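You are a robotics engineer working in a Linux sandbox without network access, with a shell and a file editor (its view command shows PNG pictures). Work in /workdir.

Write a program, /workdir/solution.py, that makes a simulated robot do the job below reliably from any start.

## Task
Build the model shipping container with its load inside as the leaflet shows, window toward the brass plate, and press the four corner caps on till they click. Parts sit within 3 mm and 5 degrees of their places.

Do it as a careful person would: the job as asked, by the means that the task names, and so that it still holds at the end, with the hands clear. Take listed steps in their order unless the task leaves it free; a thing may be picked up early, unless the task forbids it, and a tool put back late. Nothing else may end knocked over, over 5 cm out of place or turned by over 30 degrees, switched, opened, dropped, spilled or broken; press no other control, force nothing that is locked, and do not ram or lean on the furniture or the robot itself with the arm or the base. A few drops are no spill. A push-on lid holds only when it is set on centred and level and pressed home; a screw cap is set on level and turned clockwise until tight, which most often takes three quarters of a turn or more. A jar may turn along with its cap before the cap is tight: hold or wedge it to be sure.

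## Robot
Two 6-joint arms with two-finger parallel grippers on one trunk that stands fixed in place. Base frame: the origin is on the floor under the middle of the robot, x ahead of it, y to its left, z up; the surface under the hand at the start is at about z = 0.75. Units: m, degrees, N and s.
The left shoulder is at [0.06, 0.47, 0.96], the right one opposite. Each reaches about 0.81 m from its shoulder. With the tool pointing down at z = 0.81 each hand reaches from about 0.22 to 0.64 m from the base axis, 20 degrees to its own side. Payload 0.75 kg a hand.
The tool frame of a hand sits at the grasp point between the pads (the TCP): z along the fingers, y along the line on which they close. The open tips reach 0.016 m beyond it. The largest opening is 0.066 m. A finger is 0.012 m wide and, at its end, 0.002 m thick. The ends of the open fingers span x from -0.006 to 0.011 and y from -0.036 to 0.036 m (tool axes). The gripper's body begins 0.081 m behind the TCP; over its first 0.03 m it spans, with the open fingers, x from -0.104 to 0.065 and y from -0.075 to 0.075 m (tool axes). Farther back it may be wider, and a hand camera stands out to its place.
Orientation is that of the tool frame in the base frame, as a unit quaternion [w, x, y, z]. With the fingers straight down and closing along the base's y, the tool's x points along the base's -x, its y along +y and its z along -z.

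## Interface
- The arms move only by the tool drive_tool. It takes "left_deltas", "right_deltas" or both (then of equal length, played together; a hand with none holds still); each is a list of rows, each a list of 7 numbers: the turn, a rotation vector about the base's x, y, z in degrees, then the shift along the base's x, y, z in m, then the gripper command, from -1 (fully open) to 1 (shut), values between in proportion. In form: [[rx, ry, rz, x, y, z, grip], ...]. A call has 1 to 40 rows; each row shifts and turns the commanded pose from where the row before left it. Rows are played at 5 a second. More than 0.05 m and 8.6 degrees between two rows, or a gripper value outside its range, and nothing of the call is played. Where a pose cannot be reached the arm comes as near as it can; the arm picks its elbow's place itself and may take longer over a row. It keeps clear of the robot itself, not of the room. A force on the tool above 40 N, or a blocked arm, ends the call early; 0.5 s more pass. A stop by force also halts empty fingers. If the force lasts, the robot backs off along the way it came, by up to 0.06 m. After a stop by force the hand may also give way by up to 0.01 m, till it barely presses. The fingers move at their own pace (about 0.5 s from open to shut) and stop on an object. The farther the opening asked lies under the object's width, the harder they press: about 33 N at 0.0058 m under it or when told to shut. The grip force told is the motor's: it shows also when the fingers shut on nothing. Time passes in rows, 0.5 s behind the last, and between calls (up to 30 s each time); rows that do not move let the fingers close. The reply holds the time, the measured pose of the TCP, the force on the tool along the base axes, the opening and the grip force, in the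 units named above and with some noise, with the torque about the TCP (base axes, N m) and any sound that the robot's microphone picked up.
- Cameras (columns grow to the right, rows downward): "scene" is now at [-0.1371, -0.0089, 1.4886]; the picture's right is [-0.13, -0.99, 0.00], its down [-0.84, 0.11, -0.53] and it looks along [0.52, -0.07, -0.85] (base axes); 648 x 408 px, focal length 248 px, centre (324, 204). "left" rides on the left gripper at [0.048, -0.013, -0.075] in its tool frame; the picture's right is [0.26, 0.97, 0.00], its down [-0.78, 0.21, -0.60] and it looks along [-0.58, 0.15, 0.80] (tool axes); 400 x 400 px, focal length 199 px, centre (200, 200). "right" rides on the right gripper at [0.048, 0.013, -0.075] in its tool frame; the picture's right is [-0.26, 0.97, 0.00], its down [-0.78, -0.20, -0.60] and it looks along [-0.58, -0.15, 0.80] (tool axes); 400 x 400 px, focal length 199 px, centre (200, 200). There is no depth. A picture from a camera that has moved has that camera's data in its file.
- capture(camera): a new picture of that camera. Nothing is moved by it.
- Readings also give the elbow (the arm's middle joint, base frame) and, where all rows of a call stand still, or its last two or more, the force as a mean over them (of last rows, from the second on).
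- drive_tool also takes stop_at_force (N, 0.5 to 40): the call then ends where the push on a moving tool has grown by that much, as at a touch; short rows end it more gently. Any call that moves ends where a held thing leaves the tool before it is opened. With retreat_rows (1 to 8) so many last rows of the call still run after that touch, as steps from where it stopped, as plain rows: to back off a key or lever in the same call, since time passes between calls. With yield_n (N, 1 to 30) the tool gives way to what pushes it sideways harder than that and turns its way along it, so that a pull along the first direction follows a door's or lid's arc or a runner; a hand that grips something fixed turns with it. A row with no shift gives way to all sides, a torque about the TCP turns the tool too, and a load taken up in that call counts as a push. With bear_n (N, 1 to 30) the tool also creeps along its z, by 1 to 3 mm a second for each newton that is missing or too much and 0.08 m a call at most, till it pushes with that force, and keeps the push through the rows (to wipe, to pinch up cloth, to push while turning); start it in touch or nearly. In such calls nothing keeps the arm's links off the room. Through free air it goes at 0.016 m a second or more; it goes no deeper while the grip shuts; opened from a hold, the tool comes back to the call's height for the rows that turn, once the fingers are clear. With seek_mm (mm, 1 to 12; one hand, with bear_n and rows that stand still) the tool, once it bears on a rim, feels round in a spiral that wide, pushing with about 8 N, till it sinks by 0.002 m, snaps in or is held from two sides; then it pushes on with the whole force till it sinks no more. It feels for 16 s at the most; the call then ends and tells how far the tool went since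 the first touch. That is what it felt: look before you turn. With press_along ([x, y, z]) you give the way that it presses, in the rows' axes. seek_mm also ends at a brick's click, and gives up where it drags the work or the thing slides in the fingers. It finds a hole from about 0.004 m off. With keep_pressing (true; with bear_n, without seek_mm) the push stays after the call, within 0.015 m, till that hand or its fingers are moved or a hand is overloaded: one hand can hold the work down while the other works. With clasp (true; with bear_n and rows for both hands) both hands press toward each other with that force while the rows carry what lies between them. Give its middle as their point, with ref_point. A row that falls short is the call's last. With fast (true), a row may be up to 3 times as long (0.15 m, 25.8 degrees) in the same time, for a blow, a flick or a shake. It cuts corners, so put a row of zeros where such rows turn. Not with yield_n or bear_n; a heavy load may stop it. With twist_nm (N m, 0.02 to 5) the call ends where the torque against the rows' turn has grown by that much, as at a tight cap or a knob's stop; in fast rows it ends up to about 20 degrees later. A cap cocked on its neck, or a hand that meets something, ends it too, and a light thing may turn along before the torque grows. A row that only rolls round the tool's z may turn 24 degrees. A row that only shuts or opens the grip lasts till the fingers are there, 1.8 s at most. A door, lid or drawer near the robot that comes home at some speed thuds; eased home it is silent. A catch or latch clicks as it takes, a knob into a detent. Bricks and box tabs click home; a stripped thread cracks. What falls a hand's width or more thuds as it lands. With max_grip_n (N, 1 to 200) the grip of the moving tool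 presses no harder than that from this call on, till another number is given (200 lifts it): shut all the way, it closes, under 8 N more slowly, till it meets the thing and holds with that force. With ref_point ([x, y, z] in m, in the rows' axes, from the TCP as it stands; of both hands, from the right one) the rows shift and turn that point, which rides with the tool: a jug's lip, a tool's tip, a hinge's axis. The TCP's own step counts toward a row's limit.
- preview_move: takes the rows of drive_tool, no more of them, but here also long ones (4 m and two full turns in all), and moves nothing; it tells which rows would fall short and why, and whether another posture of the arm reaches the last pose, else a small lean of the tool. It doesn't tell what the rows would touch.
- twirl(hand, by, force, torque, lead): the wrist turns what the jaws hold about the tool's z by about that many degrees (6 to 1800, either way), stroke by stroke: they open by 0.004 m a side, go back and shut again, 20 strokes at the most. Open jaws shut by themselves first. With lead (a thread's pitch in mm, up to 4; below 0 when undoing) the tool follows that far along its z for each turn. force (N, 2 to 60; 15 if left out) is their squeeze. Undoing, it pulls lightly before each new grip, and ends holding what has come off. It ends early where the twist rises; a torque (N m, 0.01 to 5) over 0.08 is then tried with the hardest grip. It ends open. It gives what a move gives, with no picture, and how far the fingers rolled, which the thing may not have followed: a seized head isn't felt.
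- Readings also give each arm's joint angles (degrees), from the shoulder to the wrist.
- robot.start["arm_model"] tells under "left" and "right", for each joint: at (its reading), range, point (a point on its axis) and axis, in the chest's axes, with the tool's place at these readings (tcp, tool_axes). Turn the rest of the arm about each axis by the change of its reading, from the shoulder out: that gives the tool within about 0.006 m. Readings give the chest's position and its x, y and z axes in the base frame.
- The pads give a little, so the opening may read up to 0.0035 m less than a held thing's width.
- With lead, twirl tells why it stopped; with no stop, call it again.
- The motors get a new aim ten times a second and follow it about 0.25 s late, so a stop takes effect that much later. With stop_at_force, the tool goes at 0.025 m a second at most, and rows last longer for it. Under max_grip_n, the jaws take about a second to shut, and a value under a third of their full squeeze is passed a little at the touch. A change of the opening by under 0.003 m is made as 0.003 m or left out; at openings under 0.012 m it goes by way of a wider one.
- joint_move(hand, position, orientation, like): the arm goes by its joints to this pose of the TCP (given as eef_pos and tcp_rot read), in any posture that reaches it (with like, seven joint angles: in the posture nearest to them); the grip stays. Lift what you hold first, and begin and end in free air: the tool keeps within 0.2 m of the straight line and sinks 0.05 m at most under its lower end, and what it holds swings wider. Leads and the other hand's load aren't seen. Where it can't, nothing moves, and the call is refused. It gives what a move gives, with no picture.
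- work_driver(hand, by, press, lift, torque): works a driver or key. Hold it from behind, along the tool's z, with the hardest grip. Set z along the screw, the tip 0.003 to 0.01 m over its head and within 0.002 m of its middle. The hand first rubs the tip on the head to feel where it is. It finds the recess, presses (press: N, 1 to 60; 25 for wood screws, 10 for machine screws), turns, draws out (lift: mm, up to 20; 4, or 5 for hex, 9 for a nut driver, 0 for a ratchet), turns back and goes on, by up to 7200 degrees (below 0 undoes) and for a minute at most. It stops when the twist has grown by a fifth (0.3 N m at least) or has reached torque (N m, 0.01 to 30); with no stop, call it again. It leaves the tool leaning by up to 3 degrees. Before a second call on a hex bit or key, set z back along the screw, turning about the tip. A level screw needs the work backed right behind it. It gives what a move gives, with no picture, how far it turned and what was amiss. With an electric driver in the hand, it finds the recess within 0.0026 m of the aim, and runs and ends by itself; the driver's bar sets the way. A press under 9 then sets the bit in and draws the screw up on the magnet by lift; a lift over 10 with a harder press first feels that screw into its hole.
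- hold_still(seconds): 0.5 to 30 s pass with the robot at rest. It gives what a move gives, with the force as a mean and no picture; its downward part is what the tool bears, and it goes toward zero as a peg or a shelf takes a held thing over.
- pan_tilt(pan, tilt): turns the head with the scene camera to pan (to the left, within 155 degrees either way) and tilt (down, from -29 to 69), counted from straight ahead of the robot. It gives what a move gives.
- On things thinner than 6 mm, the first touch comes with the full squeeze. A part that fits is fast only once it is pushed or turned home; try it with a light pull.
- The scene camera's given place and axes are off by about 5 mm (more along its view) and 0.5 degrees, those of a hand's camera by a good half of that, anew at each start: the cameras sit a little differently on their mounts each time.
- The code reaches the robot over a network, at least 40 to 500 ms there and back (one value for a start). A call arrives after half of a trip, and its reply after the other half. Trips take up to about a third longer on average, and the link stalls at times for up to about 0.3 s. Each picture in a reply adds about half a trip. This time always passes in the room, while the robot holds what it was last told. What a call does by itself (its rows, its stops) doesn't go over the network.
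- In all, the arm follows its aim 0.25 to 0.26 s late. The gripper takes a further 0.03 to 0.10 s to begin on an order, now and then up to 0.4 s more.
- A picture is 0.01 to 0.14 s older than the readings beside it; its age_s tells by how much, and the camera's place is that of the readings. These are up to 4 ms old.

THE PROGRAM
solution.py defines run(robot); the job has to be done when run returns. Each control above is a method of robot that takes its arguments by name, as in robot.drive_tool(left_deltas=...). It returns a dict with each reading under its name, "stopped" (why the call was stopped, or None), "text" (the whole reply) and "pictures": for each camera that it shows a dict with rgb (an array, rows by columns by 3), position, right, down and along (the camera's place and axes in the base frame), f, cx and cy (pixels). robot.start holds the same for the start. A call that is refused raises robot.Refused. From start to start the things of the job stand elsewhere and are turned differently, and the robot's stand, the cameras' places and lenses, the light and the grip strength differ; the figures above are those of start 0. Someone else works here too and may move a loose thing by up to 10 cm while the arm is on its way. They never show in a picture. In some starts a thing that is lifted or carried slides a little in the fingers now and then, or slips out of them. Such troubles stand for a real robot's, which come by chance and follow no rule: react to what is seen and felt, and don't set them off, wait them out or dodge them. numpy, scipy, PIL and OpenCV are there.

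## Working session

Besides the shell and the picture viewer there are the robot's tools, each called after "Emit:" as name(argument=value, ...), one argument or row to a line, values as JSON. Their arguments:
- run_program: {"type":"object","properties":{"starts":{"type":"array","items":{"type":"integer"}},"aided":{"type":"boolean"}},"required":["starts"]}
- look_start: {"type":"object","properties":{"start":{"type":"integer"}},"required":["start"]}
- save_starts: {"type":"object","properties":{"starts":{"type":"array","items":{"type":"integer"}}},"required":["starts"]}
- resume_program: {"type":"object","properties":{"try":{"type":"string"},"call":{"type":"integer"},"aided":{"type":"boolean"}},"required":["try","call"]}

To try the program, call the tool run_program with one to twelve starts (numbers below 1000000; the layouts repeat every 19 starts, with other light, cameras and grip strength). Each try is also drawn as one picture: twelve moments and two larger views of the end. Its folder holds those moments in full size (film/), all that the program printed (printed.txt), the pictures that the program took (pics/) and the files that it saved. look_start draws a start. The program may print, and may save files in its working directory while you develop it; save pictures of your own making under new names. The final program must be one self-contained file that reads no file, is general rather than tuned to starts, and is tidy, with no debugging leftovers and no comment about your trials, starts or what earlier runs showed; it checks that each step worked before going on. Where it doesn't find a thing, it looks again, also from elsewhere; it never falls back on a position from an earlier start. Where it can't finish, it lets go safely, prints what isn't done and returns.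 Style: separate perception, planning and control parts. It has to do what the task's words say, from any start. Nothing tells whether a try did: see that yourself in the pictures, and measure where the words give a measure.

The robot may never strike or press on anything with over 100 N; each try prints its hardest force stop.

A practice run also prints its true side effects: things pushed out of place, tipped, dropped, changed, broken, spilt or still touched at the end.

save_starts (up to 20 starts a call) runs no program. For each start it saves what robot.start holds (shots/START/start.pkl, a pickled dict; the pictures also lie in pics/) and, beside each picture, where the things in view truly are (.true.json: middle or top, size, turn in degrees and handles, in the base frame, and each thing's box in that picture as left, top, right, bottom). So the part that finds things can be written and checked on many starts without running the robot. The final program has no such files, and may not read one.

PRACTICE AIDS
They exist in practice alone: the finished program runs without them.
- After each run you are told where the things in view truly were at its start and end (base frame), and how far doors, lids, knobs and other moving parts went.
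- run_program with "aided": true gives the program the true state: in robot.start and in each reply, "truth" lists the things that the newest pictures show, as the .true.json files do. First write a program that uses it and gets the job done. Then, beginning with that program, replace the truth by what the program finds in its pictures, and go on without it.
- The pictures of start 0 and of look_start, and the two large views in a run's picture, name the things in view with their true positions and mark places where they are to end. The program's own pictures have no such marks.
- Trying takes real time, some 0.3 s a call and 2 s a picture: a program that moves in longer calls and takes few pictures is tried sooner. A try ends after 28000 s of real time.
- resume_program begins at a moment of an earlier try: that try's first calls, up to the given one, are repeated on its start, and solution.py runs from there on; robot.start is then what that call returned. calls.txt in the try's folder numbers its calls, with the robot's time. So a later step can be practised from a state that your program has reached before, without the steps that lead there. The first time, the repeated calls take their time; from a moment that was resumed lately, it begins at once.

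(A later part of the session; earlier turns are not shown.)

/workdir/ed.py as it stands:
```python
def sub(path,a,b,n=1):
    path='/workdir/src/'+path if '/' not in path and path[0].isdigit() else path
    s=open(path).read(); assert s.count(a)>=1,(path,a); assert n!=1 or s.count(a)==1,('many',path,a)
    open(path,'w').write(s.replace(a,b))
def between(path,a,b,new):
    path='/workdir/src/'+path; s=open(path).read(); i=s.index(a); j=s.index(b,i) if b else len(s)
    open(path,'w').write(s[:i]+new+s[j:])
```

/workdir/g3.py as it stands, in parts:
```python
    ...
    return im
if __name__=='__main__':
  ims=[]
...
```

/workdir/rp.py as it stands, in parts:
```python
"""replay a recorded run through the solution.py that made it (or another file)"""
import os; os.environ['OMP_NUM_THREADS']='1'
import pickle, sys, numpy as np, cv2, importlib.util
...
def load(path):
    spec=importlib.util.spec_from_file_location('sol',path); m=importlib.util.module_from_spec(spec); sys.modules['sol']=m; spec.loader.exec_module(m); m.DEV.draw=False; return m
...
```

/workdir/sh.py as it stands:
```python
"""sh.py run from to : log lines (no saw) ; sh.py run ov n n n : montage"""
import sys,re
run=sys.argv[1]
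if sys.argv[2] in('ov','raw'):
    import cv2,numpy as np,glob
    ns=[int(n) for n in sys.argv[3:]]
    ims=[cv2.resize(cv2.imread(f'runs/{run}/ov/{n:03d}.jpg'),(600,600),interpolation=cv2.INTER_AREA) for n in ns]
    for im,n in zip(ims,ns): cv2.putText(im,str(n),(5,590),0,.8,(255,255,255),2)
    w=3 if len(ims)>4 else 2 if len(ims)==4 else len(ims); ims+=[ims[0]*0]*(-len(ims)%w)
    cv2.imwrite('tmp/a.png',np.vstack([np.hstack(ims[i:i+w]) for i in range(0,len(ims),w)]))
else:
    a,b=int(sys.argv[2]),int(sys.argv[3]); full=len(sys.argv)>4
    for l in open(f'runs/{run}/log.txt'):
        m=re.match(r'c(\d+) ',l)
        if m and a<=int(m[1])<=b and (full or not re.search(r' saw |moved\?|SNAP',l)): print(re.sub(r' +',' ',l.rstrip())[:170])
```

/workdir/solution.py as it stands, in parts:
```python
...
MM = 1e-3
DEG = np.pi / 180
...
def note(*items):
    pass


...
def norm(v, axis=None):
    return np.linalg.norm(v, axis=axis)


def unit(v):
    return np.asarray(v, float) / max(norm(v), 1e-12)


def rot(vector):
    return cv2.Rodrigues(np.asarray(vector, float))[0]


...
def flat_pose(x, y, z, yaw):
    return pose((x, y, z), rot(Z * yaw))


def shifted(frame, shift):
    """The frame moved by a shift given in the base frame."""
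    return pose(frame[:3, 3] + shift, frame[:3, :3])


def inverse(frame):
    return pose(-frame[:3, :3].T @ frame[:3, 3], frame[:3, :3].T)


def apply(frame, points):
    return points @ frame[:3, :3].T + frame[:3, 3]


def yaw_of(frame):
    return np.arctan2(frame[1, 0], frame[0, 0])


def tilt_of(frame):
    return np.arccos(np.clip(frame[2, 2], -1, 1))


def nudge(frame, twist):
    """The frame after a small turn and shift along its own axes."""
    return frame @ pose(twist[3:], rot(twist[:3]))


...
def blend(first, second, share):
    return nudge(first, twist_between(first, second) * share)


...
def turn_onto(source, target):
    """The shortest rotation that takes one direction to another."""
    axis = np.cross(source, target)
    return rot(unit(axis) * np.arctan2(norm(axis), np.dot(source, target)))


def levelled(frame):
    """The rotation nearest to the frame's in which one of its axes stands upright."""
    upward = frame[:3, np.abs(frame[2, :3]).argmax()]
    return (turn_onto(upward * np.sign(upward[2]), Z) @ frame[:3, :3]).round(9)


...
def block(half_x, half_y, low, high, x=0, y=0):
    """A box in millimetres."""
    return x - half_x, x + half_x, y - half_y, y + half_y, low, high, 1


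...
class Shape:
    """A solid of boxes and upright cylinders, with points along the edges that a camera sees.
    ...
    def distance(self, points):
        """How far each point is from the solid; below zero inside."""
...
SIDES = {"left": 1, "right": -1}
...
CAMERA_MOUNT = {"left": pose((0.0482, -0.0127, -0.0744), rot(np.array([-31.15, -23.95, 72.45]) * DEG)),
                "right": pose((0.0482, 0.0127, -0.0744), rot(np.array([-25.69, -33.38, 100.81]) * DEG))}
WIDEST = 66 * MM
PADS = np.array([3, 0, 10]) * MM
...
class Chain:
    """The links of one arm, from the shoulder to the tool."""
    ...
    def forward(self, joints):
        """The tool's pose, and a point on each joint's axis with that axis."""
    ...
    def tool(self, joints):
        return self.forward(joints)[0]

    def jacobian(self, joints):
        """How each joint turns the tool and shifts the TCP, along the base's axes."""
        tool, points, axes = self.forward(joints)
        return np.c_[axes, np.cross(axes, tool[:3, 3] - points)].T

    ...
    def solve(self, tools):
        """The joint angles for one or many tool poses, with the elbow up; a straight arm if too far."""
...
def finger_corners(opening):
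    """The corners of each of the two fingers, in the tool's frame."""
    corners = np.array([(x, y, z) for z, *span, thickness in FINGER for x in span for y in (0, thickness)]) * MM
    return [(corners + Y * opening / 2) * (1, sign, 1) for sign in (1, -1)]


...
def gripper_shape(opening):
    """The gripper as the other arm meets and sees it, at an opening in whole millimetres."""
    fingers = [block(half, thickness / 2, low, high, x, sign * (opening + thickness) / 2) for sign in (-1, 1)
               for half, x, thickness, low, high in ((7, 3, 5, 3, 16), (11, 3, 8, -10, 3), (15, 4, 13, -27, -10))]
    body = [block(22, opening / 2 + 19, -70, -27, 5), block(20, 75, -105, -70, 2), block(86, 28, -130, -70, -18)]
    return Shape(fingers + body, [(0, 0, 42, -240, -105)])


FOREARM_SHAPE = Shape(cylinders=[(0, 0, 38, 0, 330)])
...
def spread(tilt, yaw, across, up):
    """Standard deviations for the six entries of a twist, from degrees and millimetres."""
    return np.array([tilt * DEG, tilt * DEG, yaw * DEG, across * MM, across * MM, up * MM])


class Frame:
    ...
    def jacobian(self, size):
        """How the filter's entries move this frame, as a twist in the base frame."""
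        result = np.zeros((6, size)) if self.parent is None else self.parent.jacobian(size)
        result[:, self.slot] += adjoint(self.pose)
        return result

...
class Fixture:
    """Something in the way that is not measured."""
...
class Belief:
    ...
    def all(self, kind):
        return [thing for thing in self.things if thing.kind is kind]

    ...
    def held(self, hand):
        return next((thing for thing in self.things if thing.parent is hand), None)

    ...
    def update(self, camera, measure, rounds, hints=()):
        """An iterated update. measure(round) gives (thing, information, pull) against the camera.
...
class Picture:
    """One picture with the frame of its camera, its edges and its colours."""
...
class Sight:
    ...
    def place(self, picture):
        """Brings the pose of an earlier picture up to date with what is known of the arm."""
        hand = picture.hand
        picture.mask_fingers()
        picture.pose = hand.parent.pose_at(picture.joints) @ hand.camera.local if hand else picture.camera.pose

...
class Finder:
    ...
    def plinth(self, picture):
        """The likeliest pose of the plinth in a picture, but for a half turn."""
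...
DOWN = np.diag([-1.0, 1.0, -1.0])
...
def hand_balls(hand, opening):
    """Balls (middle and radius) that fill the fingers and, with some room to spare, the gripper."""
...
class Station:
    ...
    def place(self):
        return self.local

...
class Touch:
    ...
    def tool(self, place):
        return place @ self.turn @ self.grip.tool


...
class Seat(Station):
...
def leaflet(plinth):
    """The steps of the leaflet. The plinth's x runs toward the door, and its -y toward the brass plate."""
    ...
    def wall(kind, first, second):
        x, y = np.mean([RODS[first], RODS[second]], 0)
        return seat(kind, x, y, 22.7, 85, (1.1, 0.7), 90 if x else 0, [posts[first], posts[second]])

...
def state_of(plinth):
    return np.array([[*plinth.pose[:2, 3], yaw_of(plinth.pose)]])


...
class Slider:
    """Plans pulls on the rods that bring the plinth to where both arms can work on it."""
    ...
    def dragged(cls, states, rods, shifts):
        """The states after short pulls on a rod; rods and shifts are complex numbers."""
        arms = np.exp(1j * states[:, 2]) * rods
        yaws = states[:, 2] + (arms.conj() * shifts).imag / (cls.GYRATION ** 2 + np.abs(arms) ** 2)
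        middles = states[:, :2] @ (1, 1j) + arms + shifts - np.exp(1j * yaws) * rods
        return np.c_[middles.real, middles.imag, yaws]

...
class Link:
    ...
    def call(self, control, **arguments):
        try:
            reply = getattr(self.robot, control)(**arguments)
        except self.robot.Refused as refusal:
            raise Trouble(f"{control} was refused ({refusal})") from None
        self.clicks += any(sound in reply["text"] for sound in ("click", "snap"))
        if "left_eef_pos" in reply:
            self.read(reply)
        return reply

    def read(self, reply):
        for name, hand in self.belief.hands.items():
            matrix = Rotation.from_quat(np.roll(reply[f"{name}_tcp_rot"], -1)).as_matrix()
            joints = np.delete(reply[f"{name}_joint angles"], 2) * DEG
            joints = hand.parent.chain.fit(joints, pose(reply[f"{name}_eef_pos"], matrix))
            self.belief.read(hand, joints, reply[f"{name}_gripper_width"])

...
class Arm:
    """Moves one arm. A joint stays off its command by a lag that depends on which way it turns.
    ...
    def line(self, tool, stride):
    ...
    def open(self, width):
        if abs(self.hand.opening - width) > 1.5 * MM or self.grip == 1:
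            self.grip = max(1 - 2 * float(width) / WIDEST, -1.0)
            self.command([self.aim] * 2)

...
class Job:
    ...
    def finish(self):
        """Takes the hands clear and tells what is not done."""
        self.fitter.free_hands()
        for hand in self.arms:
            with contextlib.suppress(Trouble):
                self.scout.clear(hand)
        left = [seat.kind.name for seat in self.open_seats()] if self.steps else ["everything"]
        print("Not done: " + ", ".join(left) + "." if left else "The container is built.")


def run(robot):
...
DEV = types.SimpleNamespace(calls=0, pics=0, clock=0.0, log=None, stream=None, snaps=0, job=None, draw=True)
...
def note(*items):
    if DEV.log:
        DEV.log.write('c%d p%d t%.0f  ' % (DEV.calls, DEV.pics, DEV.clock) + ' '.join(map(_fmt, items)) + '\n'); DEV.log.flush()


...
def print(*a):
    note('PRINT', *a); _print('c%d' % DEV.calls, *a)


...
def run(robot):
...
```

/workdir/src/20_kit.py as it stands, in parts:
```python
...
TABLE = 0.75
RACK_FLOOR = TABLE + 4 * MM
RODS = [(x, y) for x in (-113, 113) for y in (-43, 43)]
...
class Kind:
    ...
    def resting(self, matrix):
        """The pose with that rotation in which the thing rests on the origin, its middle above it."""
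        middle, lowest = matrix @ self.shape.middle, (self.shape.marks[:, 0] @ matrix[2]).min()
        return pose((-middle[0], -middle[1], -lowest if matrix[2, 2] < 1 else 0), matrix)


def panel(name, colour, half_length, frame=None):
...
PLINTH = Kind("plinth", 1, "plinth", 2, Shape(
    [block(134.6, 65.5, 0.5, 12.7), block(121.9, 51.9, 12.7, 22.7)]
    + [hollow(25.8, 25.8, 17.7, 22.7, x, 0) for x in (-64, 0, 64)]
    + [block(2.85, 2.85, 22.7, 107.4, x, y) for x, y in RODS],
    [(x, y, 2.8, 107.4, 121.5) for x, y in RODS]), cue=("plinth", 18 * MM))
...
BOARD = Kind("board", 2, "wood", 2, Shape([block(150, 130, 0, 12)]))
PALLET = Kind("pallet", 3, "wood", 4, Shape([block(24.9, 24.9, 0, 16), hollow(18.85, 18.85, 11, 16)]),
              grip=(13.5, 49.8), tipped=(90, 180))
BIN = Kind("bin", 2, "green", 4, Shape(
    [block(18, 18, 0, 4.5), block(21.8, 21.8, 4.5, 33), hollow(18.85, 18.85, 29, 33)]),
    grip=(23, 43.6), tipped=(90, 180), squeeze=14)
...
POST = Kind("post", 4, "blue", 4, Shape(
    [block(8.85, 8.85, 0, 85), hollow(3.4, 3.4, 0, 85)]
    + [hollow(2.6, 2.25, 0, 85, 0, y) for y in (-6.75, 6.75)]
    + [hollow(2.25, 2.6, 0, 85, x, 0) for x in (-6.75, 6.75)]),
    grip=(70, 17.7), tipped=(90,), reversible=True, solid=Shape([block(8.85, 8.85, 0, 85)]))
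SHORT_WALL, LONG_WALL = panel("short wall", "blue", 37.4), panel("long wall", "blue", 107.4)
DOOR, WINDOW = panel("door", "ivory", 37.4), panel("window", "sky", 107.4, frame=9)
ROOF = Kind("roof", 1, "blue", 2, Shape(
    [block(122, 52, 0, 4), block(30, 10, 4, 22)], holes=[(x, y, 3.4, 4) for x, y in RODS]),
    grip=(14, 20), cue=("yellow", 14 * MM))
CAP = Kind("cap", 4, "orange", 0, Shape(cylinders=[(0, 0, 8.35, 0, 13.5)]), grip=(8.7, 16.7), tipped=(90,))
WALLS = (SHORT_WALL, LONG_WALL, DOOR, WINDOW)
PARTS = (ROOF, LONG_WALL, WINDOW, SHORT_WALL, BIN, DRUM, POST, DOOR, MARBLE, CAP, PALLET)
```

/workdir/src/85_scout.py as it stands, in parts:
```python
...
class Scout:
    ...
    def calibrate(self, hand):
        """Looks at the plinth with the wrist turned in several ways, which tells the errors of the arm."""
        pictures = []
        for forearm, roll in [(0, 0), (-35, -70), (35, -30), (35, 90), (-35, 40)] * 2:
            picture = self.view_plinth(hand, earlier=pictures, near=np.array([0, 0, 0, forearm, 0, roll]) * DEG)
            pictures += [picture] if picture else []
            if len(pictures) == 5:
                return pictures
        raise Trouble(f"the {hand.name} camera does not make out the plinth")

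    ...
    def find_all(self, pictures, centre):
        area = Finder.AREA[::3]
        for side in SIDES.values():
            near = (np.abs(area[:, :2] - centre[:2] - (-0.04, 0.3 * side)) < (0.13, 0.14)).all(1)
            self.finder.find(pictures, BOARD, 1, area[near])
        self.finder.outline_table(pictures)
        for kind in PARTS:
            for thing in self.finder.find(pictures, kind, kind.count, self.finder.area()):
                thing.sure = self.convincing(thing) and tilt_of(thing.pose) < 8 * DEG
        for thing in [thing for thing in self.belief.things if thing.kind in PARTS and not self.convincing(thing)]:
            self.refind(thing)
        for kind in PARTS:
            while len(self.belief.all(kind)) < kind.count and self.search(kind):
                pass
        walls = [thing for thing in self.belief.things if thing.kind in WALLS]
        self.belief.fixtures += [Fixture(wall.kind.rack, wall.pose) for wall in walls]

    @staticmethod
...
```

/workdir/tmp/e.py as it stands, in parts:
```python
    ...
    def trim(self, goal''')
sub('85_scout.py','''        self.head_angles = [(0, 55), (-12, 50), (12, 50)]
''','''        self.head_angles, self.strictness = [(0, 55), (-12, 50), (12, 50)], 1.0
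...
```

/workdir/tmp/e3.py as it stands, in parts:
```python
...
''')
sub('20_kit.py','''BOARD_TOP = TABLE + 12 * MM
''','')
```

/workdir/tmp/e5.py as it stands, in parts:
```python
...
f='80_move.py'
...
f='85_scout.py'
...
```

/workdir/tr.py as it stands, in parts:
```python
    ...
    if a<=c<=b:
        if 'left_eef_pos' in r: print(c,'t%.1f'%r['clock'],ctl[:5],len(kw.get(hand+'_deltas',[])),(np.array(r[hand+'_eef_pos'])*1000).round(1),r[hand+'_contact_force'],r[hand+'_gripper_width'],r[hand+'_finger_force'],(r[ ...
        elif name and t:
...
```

View /workdir/tmp/a.png

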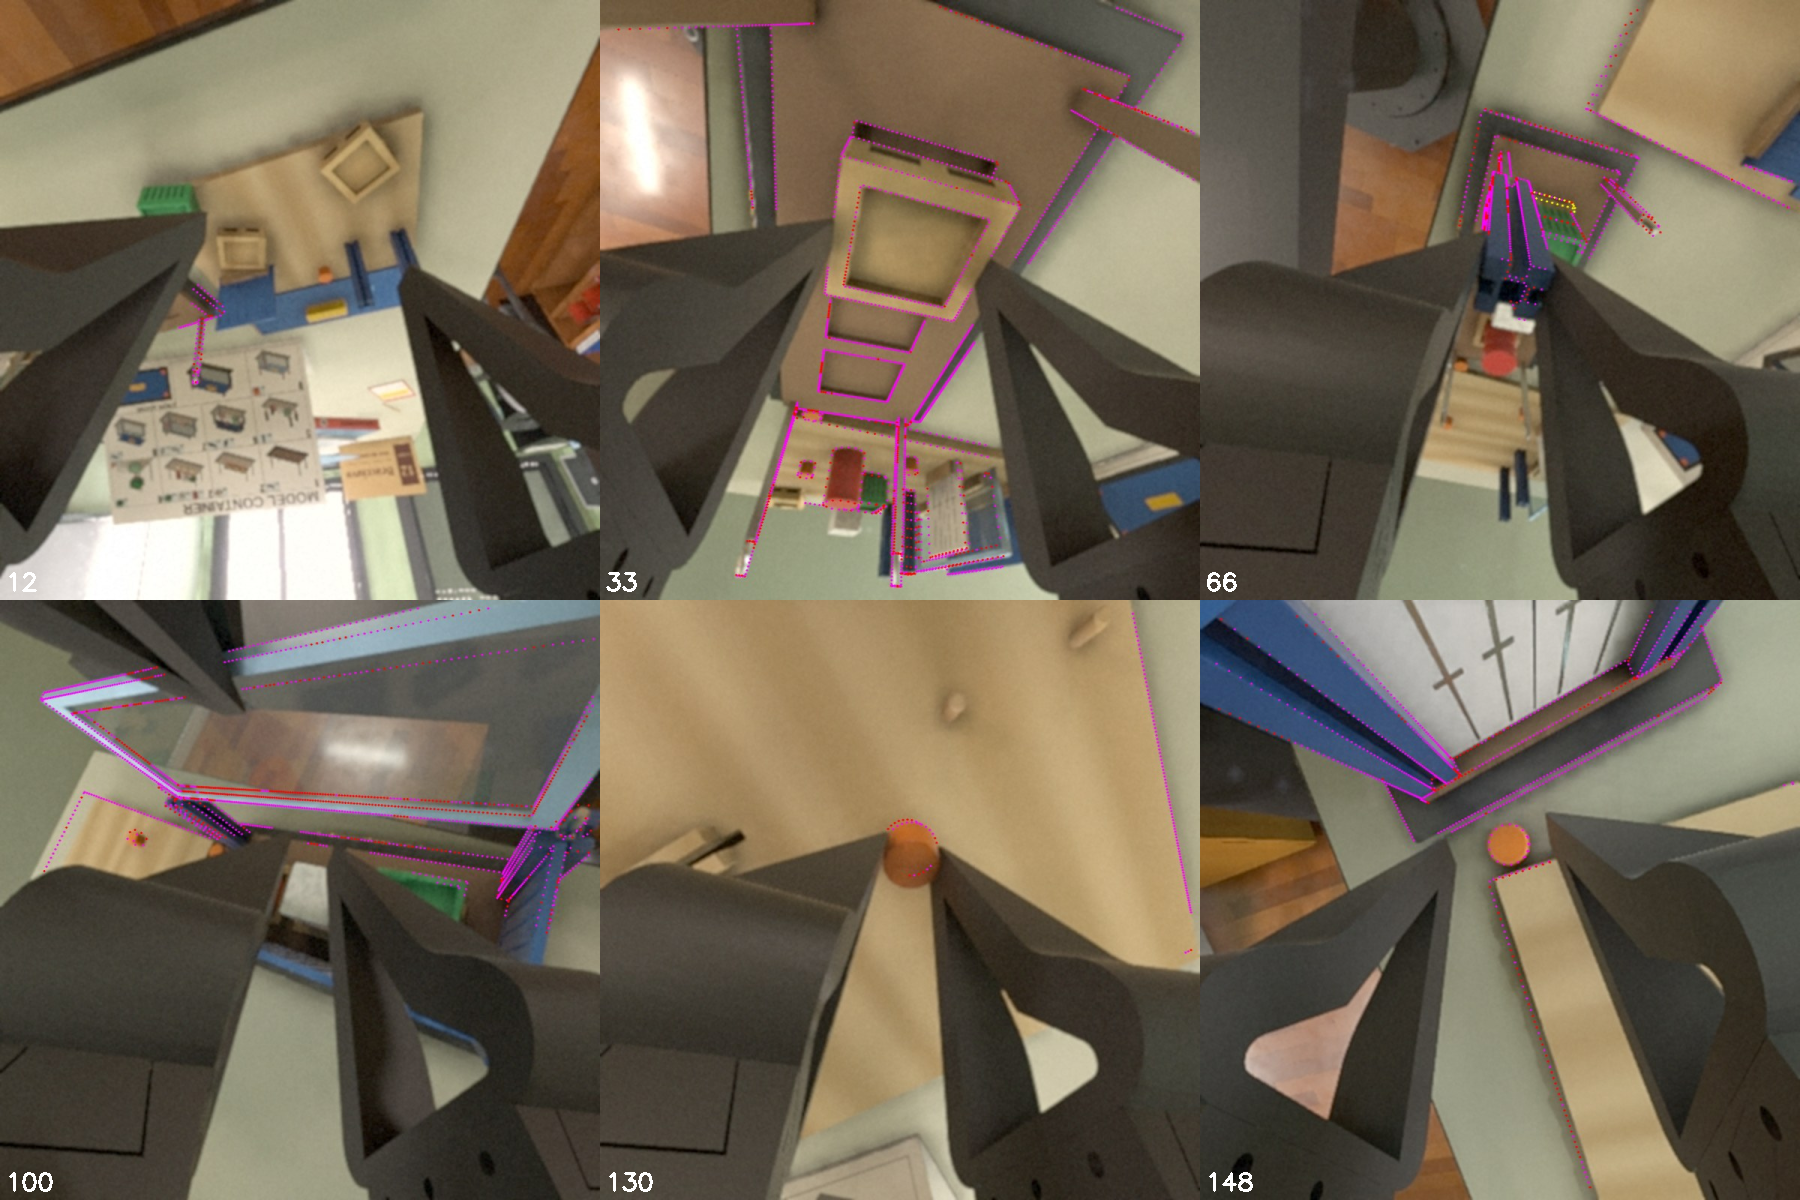

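```bash
cd /workdir && cat > sim.py <<'EOF'
"""sim.py layout seed [slip slide move] : my own rough stand-in for the robot, to test the program's logic offline"""
import os; os.environ['OMP_NUM_THREADS']='1'
import sys, pickle, time, numpy as np, cv2
from rp import load
m=load(os.environ.get('SOL','/workdir/solution.py')); globals().update({k:v for k,v in vars(m).items() if not k.startswith('__') and k not in('print','run','picture','observe','fill','prepare')})
KINDS={k.name:k for k in PARTS+(PLINTH,BOARD)}
RGB={'table':(.52,.53,.46)}
def colour(name):
    r,b,v=Picture.COLOURS[name][0]; t=np.array(RGB['table']); c=t*np.exp([r,0,b]); return c/c.max()*t.max()*np.exp(v)
def box_faces(lo,hi):
    F=[]
    for a in range(3):
        b,c=(a+1)%3,(a+2)%3
        for s,v in((-1,lo[a]),(1,hi[a])):
            q=np.zeros((4,3)); q[:,a]=v; q[:,b]=lo[b],hi[b],hi[b],lo[b]; q[:,c]=lo[c],lo[c],hi[c],hi[c]; F.append((q,np.eye(3)[a]*s))
    return F
def cyl_faces(x,y,r,lo,hi,n=24):
    a=np.arange(n+1)*2*np.pi/n; P=np.c_[x+r*np.cos(a),y+r*np.sin(a)]; F=[(np.c_[P[:-1],np.full(n,lo)],-Z),(np.c_[P[:-1],np.full(n,hi)],Z)]
    for i in range(n): F.append((np.array([[*P[i],lo],[*P[i+1],lo],[*P[i+1],hi],[*P[i],hi]]),np.array([np.cos(a[i]+np.pi/n),np.sin(a[i]+np.pi/n),0])))
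    return F
_F={}
def faces(shape,col,kind=None):
    key=id(shape)
    if key not in _F:
        F=[(q,n,colour('yellow') if kind is ROOF and hi[2]>.01 else col*.55 if kind is PLINTH and hi[2]<.013 else col) for lo,hi in shape.boxes for q,n in box_faces(lo,hi)]+[(q,n,col) for c in shape.cylinders for q,n in cyl_faces(*c)]
        if kind is PLINTH:
            F=[(q,n,col) for q,n,c in F]+[(q,n,col*.7) for q,n in box_faces(np.array([-134.7,-65.6,.5])*MM,np.array([134.7,65.6,12.8])*MM)]+[(q,n,np.array([.6,.48,.15])) for q,n in box_faces(np.array([-45,-66.2,2])*MM,np.array([45,-65,11])*MM)]
        if kind is CAP: F+=[(q,n,col*.25) for q,n in cyl_faces(0,0,3.2*MM,-.15*MM,MM,10)]
        if kind is ROOF: F+=[(q,n,col*.3) for x,y in RODS for q,n in cyl_faces(x*MM,y*MM,3.4*MM,MM,4.15*MM,10)]
        _F[key]=(shape,F,np.array([f[0][0] for f in F]),np.array([f[1] for f in F]))
    return _F[key][1:]
def render(cam,f,w,h,bodies,fingers,rng,k=3):
    W,H=w*k,h*k; fk=f*k; cx,cy=(w/2-.55+.5)*k-.5,(h/2-.55+.5)*k-.5
    zb=np.zeros((H,W),np.float32); idx=np.zeros((H,W),np.uint16); pal=[(.25,.15,.1)]; back=inverse(cam)
    U=((np.arange(W)-cx)/fk).astype(np.float32); V=((np.arange(H)-cy)/fk).astype(np.float32)[:,None]
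    for T,(F,P0,N0) in bodies:
        v=back@T; eye=inverse(v)[:3,3]
        for i in np.flatnonzero(((eye-P0)*N0).sum(1)>1e-6):
            q,n,c=F[i]; p=apply(v,q)
            if p[:,2].max()<.01: continue
            if p[:,2].min()<.01:
                o=[]
                for a,b in zip(p,np.roll(p,-1,0)):
                    if a[2]>=.01:o.append(a)
                    if (a[2]<.01)!=(b[2]<.01): o.append(a+(b-a)*(.01-a[2])/(b[2]-a[2]))
                p=np.array(o)
            px=p[:,:2]/p[:,2:]*fk+(cx,cy); x0,y0=np.maximum(np.floor(px.min(0)),0).astype(int); x1,y1=np.minimum(np.ceil(px.max(0))+1,(W,H)).astype(int)
            if x1<=x0 or y1<=y0: continue
            if np.abs(px).max()>6000:
                ok,px=cv2.intersectConvexConvex(cv2.convexHull(np.float32(px)),np.float32([[-9,-9],[W+9,-9],[W+9,H+9],[-9,H+9]]))
                if px is None: continue
                px=px.reshape(-1,2)
            mask=np.zeros((y1-y0,x1-x0),np.uint8); cv2.fillConvexPoly(mask,np.int32(np.rint((px-(x0,y0))*16)),1,8,4)
            nc=v[:3,:3]@n; nc=np.float32(nc/(nc@p[0])); wz=np.minimum(nc[0]*U[x0:x1]+(nc[1]*V[y0:y1]+nc[2]),np.float32(1/p[:,2].min()))
            sel=(mask>0)&(wz>zb[y0:y1,x0:x1]); np.copyto(zb[y0:y1,x0:x1],wz,where=sel); np.copyto(idx[y0:y1,x0:x1],len(pal),where=sel)
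            nw=T[:3,:3]@n; pal.append(c*(.72+.28*nw[2]+.1*nw[0]+.06*nw[1]))
    for cs in fingers:
        pal.append((.1,.1,.1)); cv2.fillConvexPoly(idx,cv2.convexHull(np.int32((cs[:,:2]/np.maximum(cs[:,2:],.002)*fk+(cx,cy)).clip(-20000,20000))),len(pal)-1)
    pal=np.uint8(np.clip(np.array(pal)*255,0,255)); im=cv2.resize(pal[idx],(w,h),interpolation=cv2.INTER_AREA).astype(np.float32)
    d=cv2.resize(zb,(w,h),interpolation=cv2.INTER_AREA); d=1/np.maximum(d,.5); im*=(1-np.clip((d-cv2.GaussianBlur(d,(0,0),4))*90,0,.25))[...,None]
    return np.uint8(np.clip(cv2.GaussianBlur(im,(0,0),.6)+rng.normal(0,2,im.shape),0,255))
class Obj:
    def __init__(s,kind,T): s.kind,s.shape,s.solid,s.local,s.parent,s.seat,s.latched=kind,kind.shape,kind.solid,T,None,None,False
    @property
    def pose(s): return s.local if s.parent is None else s.parent.pose@s.local
    @property
    def middle(s): return apply(s.pose,s.shape.middle)
    def put(s,parent,T): s.parent,s.local=parent,T if parent is None else inverse(parent.pose)@T
class SArm:
    def __init__(s,name,rng):
        s.name,s.chain=name,Chain(SIDES[name]); s.off=rng.normal(0,1,6)*np.array([.8,.4,.4,1.8,1.8,2])*DEG; s.boff=rng.normal(0,.7*MM,3)
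        s.q=s.chain.solve(pose((.32,.15*SIDES[name],1.05),DOWN)); s.free=s.q; s.cmd=s.chain.tool(s.q); s.open=WIDEST; s.grip=-1; s.held=None; s.rod=None; s.force=0
        s.mount=nudge(CAMERA_MOUNT[name],rng.normal(0,1,6)*spread(.2,.2,1.8,3)); s.wob=np.zeros(6); s.bias=rng.normal(0,.04*DEG,(2,6))
    @property
    def pose(s): return shifted(s.chain.tool(s.q+s.off),s.boff)
class Sim:
    class Refused(Exception): pass
    def __init__(s,layout,seed,slip=0,slide=0,move=0):
        s.rng=rng=np.random.default_rng(seed*100+layout); s.p=slip,slide,move; s.clock=0; s.sound=''; s.events=[]; s.warned={}; s.moves=0
        T,_=pickle.load(open('/workdir/tmp/worlds.pkl','rb'))[layout]; s.things=[]; s.fix=[]
        for n,P in T:
            k=KINDS[n]; o=Obj(k,P)
            if k in(PLINTH,BOARD) or k in WALLS: o.local=flat_pose(*P[:2,3],RACK_FLOOR if k in WALLS else TABLE,yaw_of(P))
            elif np.abs(P[2,:3]).max()>.985: s.rest(o,P)
            s.things.append(o)
            if k in WALLS: s.fix.append((k,Fixture(k.rack,o.pose)))
        s.plinth=s.things[0]; s.seats=[t for st in leaflet(s.plinth) for t in st]
        s.edge=min(.27,min(apply(o.pose,o.shape.corners)[:,0].min() for o in s.things)-.02)
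        while sum(o.kind is CAP for o in s.things)<4: o=Obj(CAP,pose((.56,-.55,.8))); s.drop(o,.02); s.things.append(o)
        s.arms={n:SArm(n,rng) for n in SIDES}; s.head=(-5,55); s.serr=rng.normal(0,1,6)*spread(.3,.3,3,5)
        s.table=Shape([block(600,750,-30,0,s.edge/MM+600,0)])
        s.start=s.reply(); s.start['pictures']={n:s.shot(n) for n in('scene','left','right')}
    def log(s,*a): s.events.append('c%d '%m.DEV.calls+' '.join(map(m._fmt,a))); m.note('SIM',*a)
    def floor(s,P,skip):
        h=np.full(len(P),TABLE)
        for t in s.things:
            if t is not skip and t.kind in(BOARD,PLINTH,PALLET,BIN,ROOF) and t.pose[2,2]>.99 and not isinstance(t.parent,SArm):
                L=apply(inverse(t.pose),P)[:,:2]
                for lo,hi in t.solid.boxes:
                    if (hi-lo)[:2].max()>.01: h=np.maximum(h,((L>=lo[:2])&(L<=hi[:2])).all(1)*(t.pose[2,3]+hi[2]))
        return h
    def rest(s,o,P):
        mid=apply(P,o.shape.middle); R=levelled(P) if o.kind.folds else turn_onto(P[:3,2],Z*np.sign(P[2,2]) if abs(P[2,2])>.7 else unit(P[:3,2]*(1,1,0)))@P[:3,:3]
        T=shifted(o.kind.resting(R.round(9)),np.r_[mid[:2],0]); pts=apply(T,o.shape.marks[::3,0]); pts=pts[pts[:,2]<.004]
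        o.put(None,shifted(T,Z*s.floor(pts,o).max()))
    def clash(s,o):
        P=apply(o.pose,o.shape.marks[::3,0]); return any(t is not o and (t.solid.distance(apply(inverse(t.pose),P))<-.0005).any() for t in s.things+[f for _,f in s.fix]) or o.middle[0]<s.edge+.02
    def drop(s,o,far,keep=False):
        mid=o.middle; P0=o.pose
        for n in range(300):
            R=P0[:3,:3] if keep else rot(Z*s.rng.uniform(0,7))@rot(Y*np.pi/2*s.rng.choice({PALLET:[0,0,0,2],BIN:[0,0,1,2],POST:[1],ROOF:[0],CAP:[0,1,2]}.get(o.kind,[0,1])))
            s.rest(o,pose(mid+s.rng.normal(0,far*(1+n/30),3),R)); P=apply(o.pose,o.shape.marks[::3,0])
            if not s.clash(o) and np.ptp(s.floor(P,o))<.006: return
    def shot(s,n):
        B=[(pose(Z*TABLE),faces(s.table,np.array(RGB['table'])))]+[(o.pose,faces(o.shape,colour(o.kind.colour),o.kind)) for o in s.things]+[(f.pose,faces(f.shape,colour('wood'))) for _,f in s.fix]
        for a in s.arms.values():
            if a.name!=n:
                e,w=a.chain.forward(a.q+a.off)[1][2:4]; B+=[(a.pose,faces(gripper_shape(round(a.open/MM)),np.full(3,.13))),(pose(w,turn_onto(Z,e-w)),faces(FOREARM_SHAPE,np.full(3,.13)))]
        if n=='scene':
            told=pose((-.135,0,1.49),rot(Z*s.head[0]*DEG)@rot(Y*s.head[1]*DEG)@np.array([[0,0,1],[-1,0,0],[0,-1,0.]])); rgb=render(nudge(told,s.serr),280,648,408,B,[],s.rng); f,c=280.,(324.,204.)
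        else:
            a=s.arms[n]; told=a.chain.tool(a.q)@CAMERA_MOUNT[n]; f,c=199.,(200.,200.)
            rgb=render(a.pose@a.mount,f,400,400,B,[apply(inverse(a.mount),x) for x in finger_corners(a.open)],s.rng)
        return dict(position=told[:3,3],right=told[:3,0],down=told[:3,1],along=told[:3,2],f=f,cx=c[0],cy=c[1],rgb=rgb)
    def reply(s,stop=None):
        s.clock+=.8; r=dict(stopped=stop,text=s.sound,clock=round(s.clock,1),pictures={}); s.sound=''
        for n,a in s.arms.items():
            T=a.chain.tool(a.q); r.update({n+'_eef_pos':T[:3,3].round(4).tolist(),n+'_tcp_rot':np.roll(Rotation.from_matrix(T[:3,:3]).as_quat(),1).round(3).tolist(),n+'_joint angles':np.insert(a.q/DEG,2,0).round(1).tolist(),n+'_gripper_width':round(a.open-(.0005 if a.held else 0),4),n+'_contact_force':[0,0,a.force]})
        return r
    def capture(s,camera): s.clock+=.5; return dict(stopped=None,text='',pictures={camera:s.shot(camera)})
    def pan_tilt(s,pan,tilt): s.head=pan,tilt; return s.reply()
    def joint_move(s,hand,position,orientation,like):
        a=s.arms[hand]; a.cmd=pose(position,Rotation.from_quat(np.roll(orientation,-1)).as_matrix()); s.step(a,a.cmd); s.clock+=1.5; return s.reply()
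    def slots(s,o):
        """places where the part can go in: (key, pose, depth, play)"""
        out=[(t,t.place,t.depth,t.play) for t in s.seats if t.kind is o.kind and not t.part and all(g.part for g in t.guides)]
        return out+[(f,f.pose,.02,np.array([.004,.0008])) for k,f in s.fix if k is o.kind]
    def sunk(s,o):
        """how far the held part is under what bears it"""
        P=o.pose
        for key,T,depth,play in s.slots(o):
            L=inverse(T)@P; L=min(L@o.kind.turns,key=lambda x:norm(x[:3,:3]-np.eye(3)))
            if norm(L[:2,3])<.012 and L[2,2]>.97:
                yaw=abs(yaw_of(L))*o.shape.high[1::-1]*bool(o.kind.folds)
                if L[2,3]>depth: o.seat=None; return -1
                if o.seat is None and (np.abs(L[:2,3])+yaw<play+.0002).all(): o.seat=key
                if o.seat is key: return (.002 if o.kind is CAP and not o.latched else 0)-L[2,3]
                return depth-L[2,3]-.0005
        o.seat=None; pts=apply(P,o.shape.corners if o.kind.folds else o.shape.marks[::3,0])
        return -1 if pts[:,2].min()>.89 else (s.floor(pts,o)-pts[:,2]).max()
    def step(s,a,T):
        c=a.chain.solve(T); c[[3,5]]+=np.round((a.free-c)[[3,5]]/(2*np.pi))*2*np.pi; tool,pts,axes=a.chain.forward(c)
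        lo,hi=Arm.LAGS+Arm.SAGS*np.cross(np.repeat([pts[3],tool[:3,3]],3,0)-pts,axes)[:,2]+a.bias
        q=np.clip(a.free,c+lo+a.wob,c+hi+a.wob); before=a.pose; a.free=a.q=q; a.force=0; up=-1
        if a.held: up=s.sunk(a.held)
        elif a.open<.002:
            tip=apply(a.pose,np.array([[-2,0,16],[8.5,0,16]])*MM); tip=tip[tip[:,2].argmin()]
            for o in s.things:
                if o.kind is CAP and norm((o.middle-tip)[:2])<.008 and (o.pose[2,3]+CAP.height-tip[2])>0: up=o.pose[2,3]+CAP.height-tip[2]; cap=o
        if up>0:
            J=a.chain.jacobian(q)[5]; a.force=up/(J@(J/Arm.STIFFNESS)); a.q=q+J/Arm.STIFFNESS*a.force*.9; o=a.held or cap
            if o.kind is CAP and o.seat and not o.latched and a.force>s.rng.uniform(10,45)*(1 if a.held else .6):
                o.latched=True; s.sound='heard: snap'
                if not a.held: o.put(s.plinth,o.seat.place)
        if a.rod is not None:
            d=(a.pose@pose(PADS)-before@pose(PADS))[:2,3]; st=Slider.dragged(state_of(s.plinth),a.rod,complex(*d))[0]; s.plinth.local=flat_pose(st[0],st[1],TABLE,st[2])
    def warn(s,what,depth):
        if depth>s.warned.get((what,m.DEV.calls//6),.0015): s.warned[what,m.DEV.calls//6]=depth+.004; s.log('HIT',what,'%.1f mm'%(depth*1e3))
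    def hits(s,a):
        class H: parent=a
        b=hand_balls(H,a.open); b[60:,3]-=.005; P=apply(a.pose,b[:,:3]); s.warn(a.name+' hand/table',(TABLE+b[:,3]-P[:,2]).max())
        oa=[x for x in s.arms.values() if x is not a][0]; other=Fixture(gripper_shape(round(oa.open/MM)),oa.pose); L=apply(a.held.pose,a.held.shape.marks[::4,0]) if a.held else None
        for o in s.things+[f for _,f in s.fix]+[other]:
            if o is a.held or (a.rod is not None and o is s.plinth): continue
            back=inverse(o.pose); name=o.kind.name if hasattr(o,'kind') else 'arm' if o is other else 'rack'
            if norm(apply(back,a.pose[:3,3])-o.solid.middle)>o.solid.radius+.25: continue
            if not(a.open<.002 and name=='cap'): s.warn(a.name+' hand/'+name,(b[:,3]-o.solid.distance(apply(back,P))).max())
            if a.held and not a.held.seat and a.force==0: s.warn(a.held.kind.name+'/'+name,-o.solid.distance(apply(back,L)).min()-.001)
    def release(s,a):
        o,a.held=a.held,None; key=o.seat
        if key is None:
            h=-s.sunk(o); P=o.pose; s.rest(o,P)
            if h>.012 or h<-.5 or s.clash(o) or o.kind in WALLS or (o.kind is POST and 12*DEG<tilt_of(P)<45*DEG): s.log('FELL',o.kind.name,h); s.drop(o,.015)
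            else: o.local=shifted(o.local,s.rng.normal(0,.0005,3)*(1,1,0))
        elif isinstance(key,Seat):
            L=inverse(key.place)@o.pose; t=min(o.kind.turns,key=lambda x:norm((L@x)[:3,:3]-np.eye(3)))
            o.put(s.plinth,key.place@pose(np.r_[(L@t)[:2,3].clip(-.0006,.0006)*(.3 if o.kind is POST else 1),.002*(o.kind is CAP and not o.latched)])); key.part=o
        else: o.put(None,flat_pose(*o.pose[:2,3],RACK_FLOOR,yaw_of(o.pose))); o.seat=None
    def fingers(s,a,g):
        want=(1-g)/2*WIDEST
        if g==a.grip: return
        a.grip=g; s.clock+=.5
        if g<1:
            if a.held: s.release(a)
            a.rod=None; a.open=want; return
        pad=a.pose@pose(PADS); line=np.c_[np.zeros(133),np.linspace(-.033,.033,133),np.zeros(133)]; line=line[np.abs(line[:,1])<a.open/2]
        for o in s.things:
            if o.kind is BOARD or norm(o.middle-pad[:3,3])>.2: continue
            ins=np.any([o.solid.distance(apply(inverse(o.pose)@pad,line+d))<0 for d in np.array([(0,0,0),(3,0,3),(-3,0,3),(3,0,-8),(-3,0,-8)])*MM],0)
            if ins.any():
                if o is s.plinth: a.open=.0059; L=apply(inverse(o.pose),pad[:3,3]); a.rod=complex(.113*np.sign(L[0]),.043*np.sign(L[1])); return
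                L=inverse(pad)@o.pose; mid=apply(inverse(L),line[ins].mean(0)); ax=L[:3,np.abs(L[1,:3]).argmax()]; ax=ax*np.sign(ax[1])
                if not o.kind.folds and abs(L[1,2])<.7: ax=unit(Y-L[:3,2]*L[1,2])
                R=turn_onto(ax,Y)@L[:3,:3]; L=pose(-R@mid,R); pts=apply(L,o.shape.marks[:,0])[:,1]; L[1,3]-=apply(L,o.shape.middle)[1]
                a.open=.02 if o.kind is ROOF else np.ptp(pts); a.held=o; a.t0=s.clock; o.put(a,pad@L)
                if o.latched: s.log('BAD pulled a latched cap')
                if isinstance(o.seat,Seat): o.seat.part=None
                o.seat=([k for k,T,d,p in s.slots(o) if norm((o.middle-apply(T,o.shape.middle)))<.006]+[None])[0]
                u=s.rng.random(); a.fate='slip' if u<s.p[0] and o.kind not in WALLS else 'slide' if u>1-s.p[1] else None; a.when=s.rng.uniform(1,9); return
        a.open=0.
    def drive_tool(s,max_grip_n=None,**kw):
        (k,rows),=kw.items(); a=s.arms[k.split('_')[0]]; assert 1<=len(rows)<=40
        if any(norm(r[:3])>8.6 or norm(r[3:6])>.05 or abs(r[6])>1 or not np.isfinite(r).all() for r in rows): raise s.Refused('row too long')
        if len(rows)>8 and not a.held and a.rod is None and m.DEV.calls>45 and s.moves<1 and s.rng.random()<s.p[2]:
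            end=a.pose[:3,3]+np.sum([r[3:6] for r in rows],0); o=min([o for o in s.things if o.parent is None and o.kind is not BOARD and o.kind not in WALLS],key=lambda o:norm(o.middle-end))
            if norm(o.middle-end)<.12 and norm(o.middle-a.pose[:3,3])>.15:
                old=o.pose; s.moves+=1
                if o is s.plinth:
                    for n in range(99):
                        o.local=nudge(old,s.rng.normal(0,1,6)*spread(0,8,45,0)*(1-n/98))
                        if not s.clash(o): break
                else: s.drop(o,.045,True)
                s.log('MOVED',o.kind.name,norm((o.pose-old)[:3,3]))
        a.wob=s.rng.normal(0,1,6)*Arm.SCATTER*.6*(np.abs(np.array(rows)[:,:6]).sum()>0)+a.wob*(np.abs(np.array(rows)[:,:6]).sum()==0)
        for n,r in enumerate(rows):
            new=pose(a.cmd[:3,3]+r[3:6],rot(np.array(r[:3])*DEG)@a.cmd[:3,:3]); k=1+int(norm(r[3:6])/.0015) if a.held and norm(r[3:6])<.013 else 1
            for j in range(k): s.step(a,blend(a.cmd,new,(j+1)/k))
            a.cmd=new; s.clock+=.2; s.fingers(a,r[6])
            if norm(r[:6])>0: s.hits(a)
            if a.force>40: a.cmd=a.chain.tool(a.q); s.log('FORCE',a.force); return s.reply('the force passed its limit')
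            if a.held and a.fate and s.clock>a.t0+a.when and norm(r[:6])>0 and not a.held.seat:
                o,fate,a.fate=a.held,a.fate,None; s.log(fate.upper(),o.kind.name,o.middle)
                if fate=='slide':
                    pad=a.pose@pose(PADS); o.put(a,pad@pose(s.rng.normal(0,.002,3)*(1,0,1),rot(Y*s.rng.normal(0,8*DEG)))@inverse(pad)@o.pose)
                else:
                    a.held=None; a.open=0.; o.put(None,o.pose); s.drop(o,.025); s.log('lies',o.middle,tilt_of(o.pose)/DEG); a.cmd=a.chain.tool(a.q); return s.reply('the held thing left the tool')
        return s.reply()
if __name__=='__main__':
    layout,seed=int(sys.argv[1]),int(sys.argv[2]); p=list(map(float,sys.argv[3:6])); d='/workdir/runs/s%d_%d'%(layout,seed)
    os.system(f'rm -rf {d}; mkdir -p {d}'); os.chdir(d); sim=Sim(layout,seed,*p); m.DEV.draw=bool(os.environ.get('DRAW')); out=[]; m._print=lambda *a: out.append(' '.join(map(str,a)))
    if not os.environ.get('DRAW'): m.pickle=type('P',(),dict(dump=lambda *a:0,Pickler=pickle.Pickler,Unpickler=pickle.Unpickler)); m.snapshot=lambda job:0
    m.run(sim); left=[t.kind.name for t in sim.seats if not t.part or (t.kind is CAP and not t.part.latched)]
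    L=sorted(out[:-1]+sim.events,key=lambda l:int(l.split()[0][1:]))
    print('== s%d_%d'%(layout,seed),'OK' if not left else 'FAILED %d left (%s)'%(len(left),left[0]),out[-1]); print('\n'.join('   '+(l if 'Traceback' in l or 'File' in l else l[:110]) for l in L if 'is built' not in l))
EOF
python3 - <<'EOF'
import sys; sys.path.insert(0,'/workdir')
from ed import *
sub('20_kit.py','''SHORT_WALL, LONG_WALL = panel(''','''POST.rack = Shape([block(3, 3, 0, 16)])
SHORT_WALL, LONG_WALL = panel(''')
sub('85_scout.py','''        walls = [thing for thing in self.belief.things if thing.kind in WALLS]
        self.belief.fixtures += [Fixture(wall.kind.rack, wall.pose) for wall in walls]
''','''        racked = [thing for thing in self.belief.things if thing.kind in WALLS + (POST,) and thing.pose[2, 2] > 0.9]
        self.belief.fixtures += [Fixture(thing.kind.rack, thing.pose) for thing in racked]
''')
EOF
./build.sh dev; time DRAW=1 timeout 550 python3 sim.py 17 0
```

```text
== s17_0 OK calls 684 pics 199 clock 1667.8 cpu 106
   c606 HIT left hand/roof 2.3 mm
   c633 HIT right hand/roof 3.5 mm
real	1m46.574s
user	1m45.762s
sys	0m0.710s
```

```bash
cd /workdir && python3 sh.py s17_0 590 640 | cut -c1-150; python3 sh.py s17_0 ov 12 33 34 100 150 190
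cat > simbatch.sh <<'EOF'
#!/bin/bash
# simbatch.sh out "slip slide move" seed layouts...
cd /workdir; out=$1; p=$2; seed=$3; shift 3; cp solution.py tmp/sol_$out.py; : > tmp/$out.txt
printf "%s\n" "$@" | SOL=/workdir/tmp/sol_$out.py xargs -P ${PAR:-2} -I{} sh -c "nice python3 sim.py {} $seed $p > tmp/$out.{}.part 2>&1; cat tmp/$out.{}.part >> tmp/$out.txt; rm tmp/$out.{}.part"
EOF
chmod +x simbatch.sh
```

```text
c590 p180 t1448 shut 16.200
c595 p182 t1460 follow cap 2 [1.5 0.86] [1.38 0.83]
c595 p182 t1460 lined up cap 2 [ 0.11 -0.187 0.086 -0.123 0.611 -0.171]
c597 p182 t1465 settled 2 [ 0.04 0.112 -0.038 -0.324 -0.363 0.219]
c599 p184 t1465 follow cap 2 [1.47 0.84] [0.97 0.48]
c600 p184 t1468 dip cap [-0.29 0.67 -0. -1.17 -0.88 -5.5 ]
c601 p184 t1471 press 0 [ 0.07 -0.42 0.01 -1.05 -0.79 -1.48] 0
c602 p184 t1473 press 6 [-0.05 -0.22 0.08 -1.01 0.39 -1.06] 0
c603 p184 t1475 press 11 [-0.03 -0.55 0. -2.27 -0.08 -0.82] 0
c604 p184 t1478 REPLY drive_tool None heard: snap
c604 p184 t1478 press 16 [-0. -0.07 0. -0.15 -0.17 0.98] 1
c606 p184 t1479 SIM HIT left hand/roof 2.3 mm
c606 p184 t1482 === FILL cap [-0.113 0.043 0.112] plinth [ 0.37 -0.1 -1.6 ]
c606 p184 t1482 plan direct 2.673
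c606 p184 t1482 move cap right [ 0.335 -0.258 0.757] 0.014 True
c610 p185 t1494 settled 0 [-0.12 0.05 0.19 0.43 1.03 -0.16]
c612 p185 t1499 settled 1 [0.028 0.044 0.069 0.39 0.041 0.36 ]
c613 p185 t1501 shut 16.200
c618 p187 t1514 follow cap 2 [1.54 0.92] [1.44 0.93]
c618 p187 t1514 lined up cap 2 [ 0.09 0.1 0.03 -0.25 1.19 2.85]
c624 p187 t1527 settled 5 [-0.08 -0.08 -0.09 0.14 -0.18 1.07]
c626 p189 t1527 follow cap 2 [1.54 0.92] [1.41 0.88]
c627 p189 t1530 dip cap [-0.54 -0.94 -0.05 1.13 -0.84 -6.31]
c628 p189 t1532 press 0 [ 0.04 -0.43 -0.07 -1.59 -0.37 -0.9 ] 1
c629 p189 t1535 press 6 [-0.01 -0.38 0.03 -1.97 0.01 -0.11] 1
c630 p189 t1537 press 11 [-0.05 -0.44 -0.03 -2.1 0.18 -0.05] 1
c631 p189 t1539 REPLY drive_tool None heard: snap
c631 p189 t1539 press 16 [ 0.03 -0.07 -0.02 -0.39 -0.05 1.34] 2
c633 p189 t1541 SIM HIT right hand/roof 3.5 mm
c633 p189 t1544 === FILL cap [ 0.113 -0.043 0.112] plinth [ 0.37 -0.1 -1.6 ]
c633 p189 t1544 plan direct 0.625
c633 p189 t1544 move cap right [ 0.353 -0.384 0.769] 0.045 True
c637 p190 t1556 settled 0 [ 0.042 -0.008 -0.062 -0.161 -0.115 -0. ]
c639 p190 t1561 settled 1 [-0.018 -0.045 0.006 -0.166 0.07 -0.025]
c640 p190 t1563 shut 16.100[ WARN:0@0.025] global loadsave.cpp:275 findDecoder imread_('runs/s17_0/ov/150.jpg'): can't open/read file: check file path/integrity
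Traceback (most recent call last):
  File "/workdir/sh.py", line 7, in <module>
    ims=[cv2.resize(cv2.imread(f'runs/{run}/ov/{n:03d}.jpg'),(600,600),interpolation=cv2.INTER_AREA) for n in ns]
         ~~~~~~~~~~^^^^^^^^^^^^^^^^^^^^^^^^^^^^^^^^^^^^^^^^^^^^^^^^^^^^^^^^^^^^^^^^^^^^^^^^^^^^^^^^^
cv2.error: OpenCV(4.12.0) /io/opencv/modules/imgproc/src/resize.cpp:4208: error: (-215:Assertion failed) !ssize.empty() in function 'resize'
```

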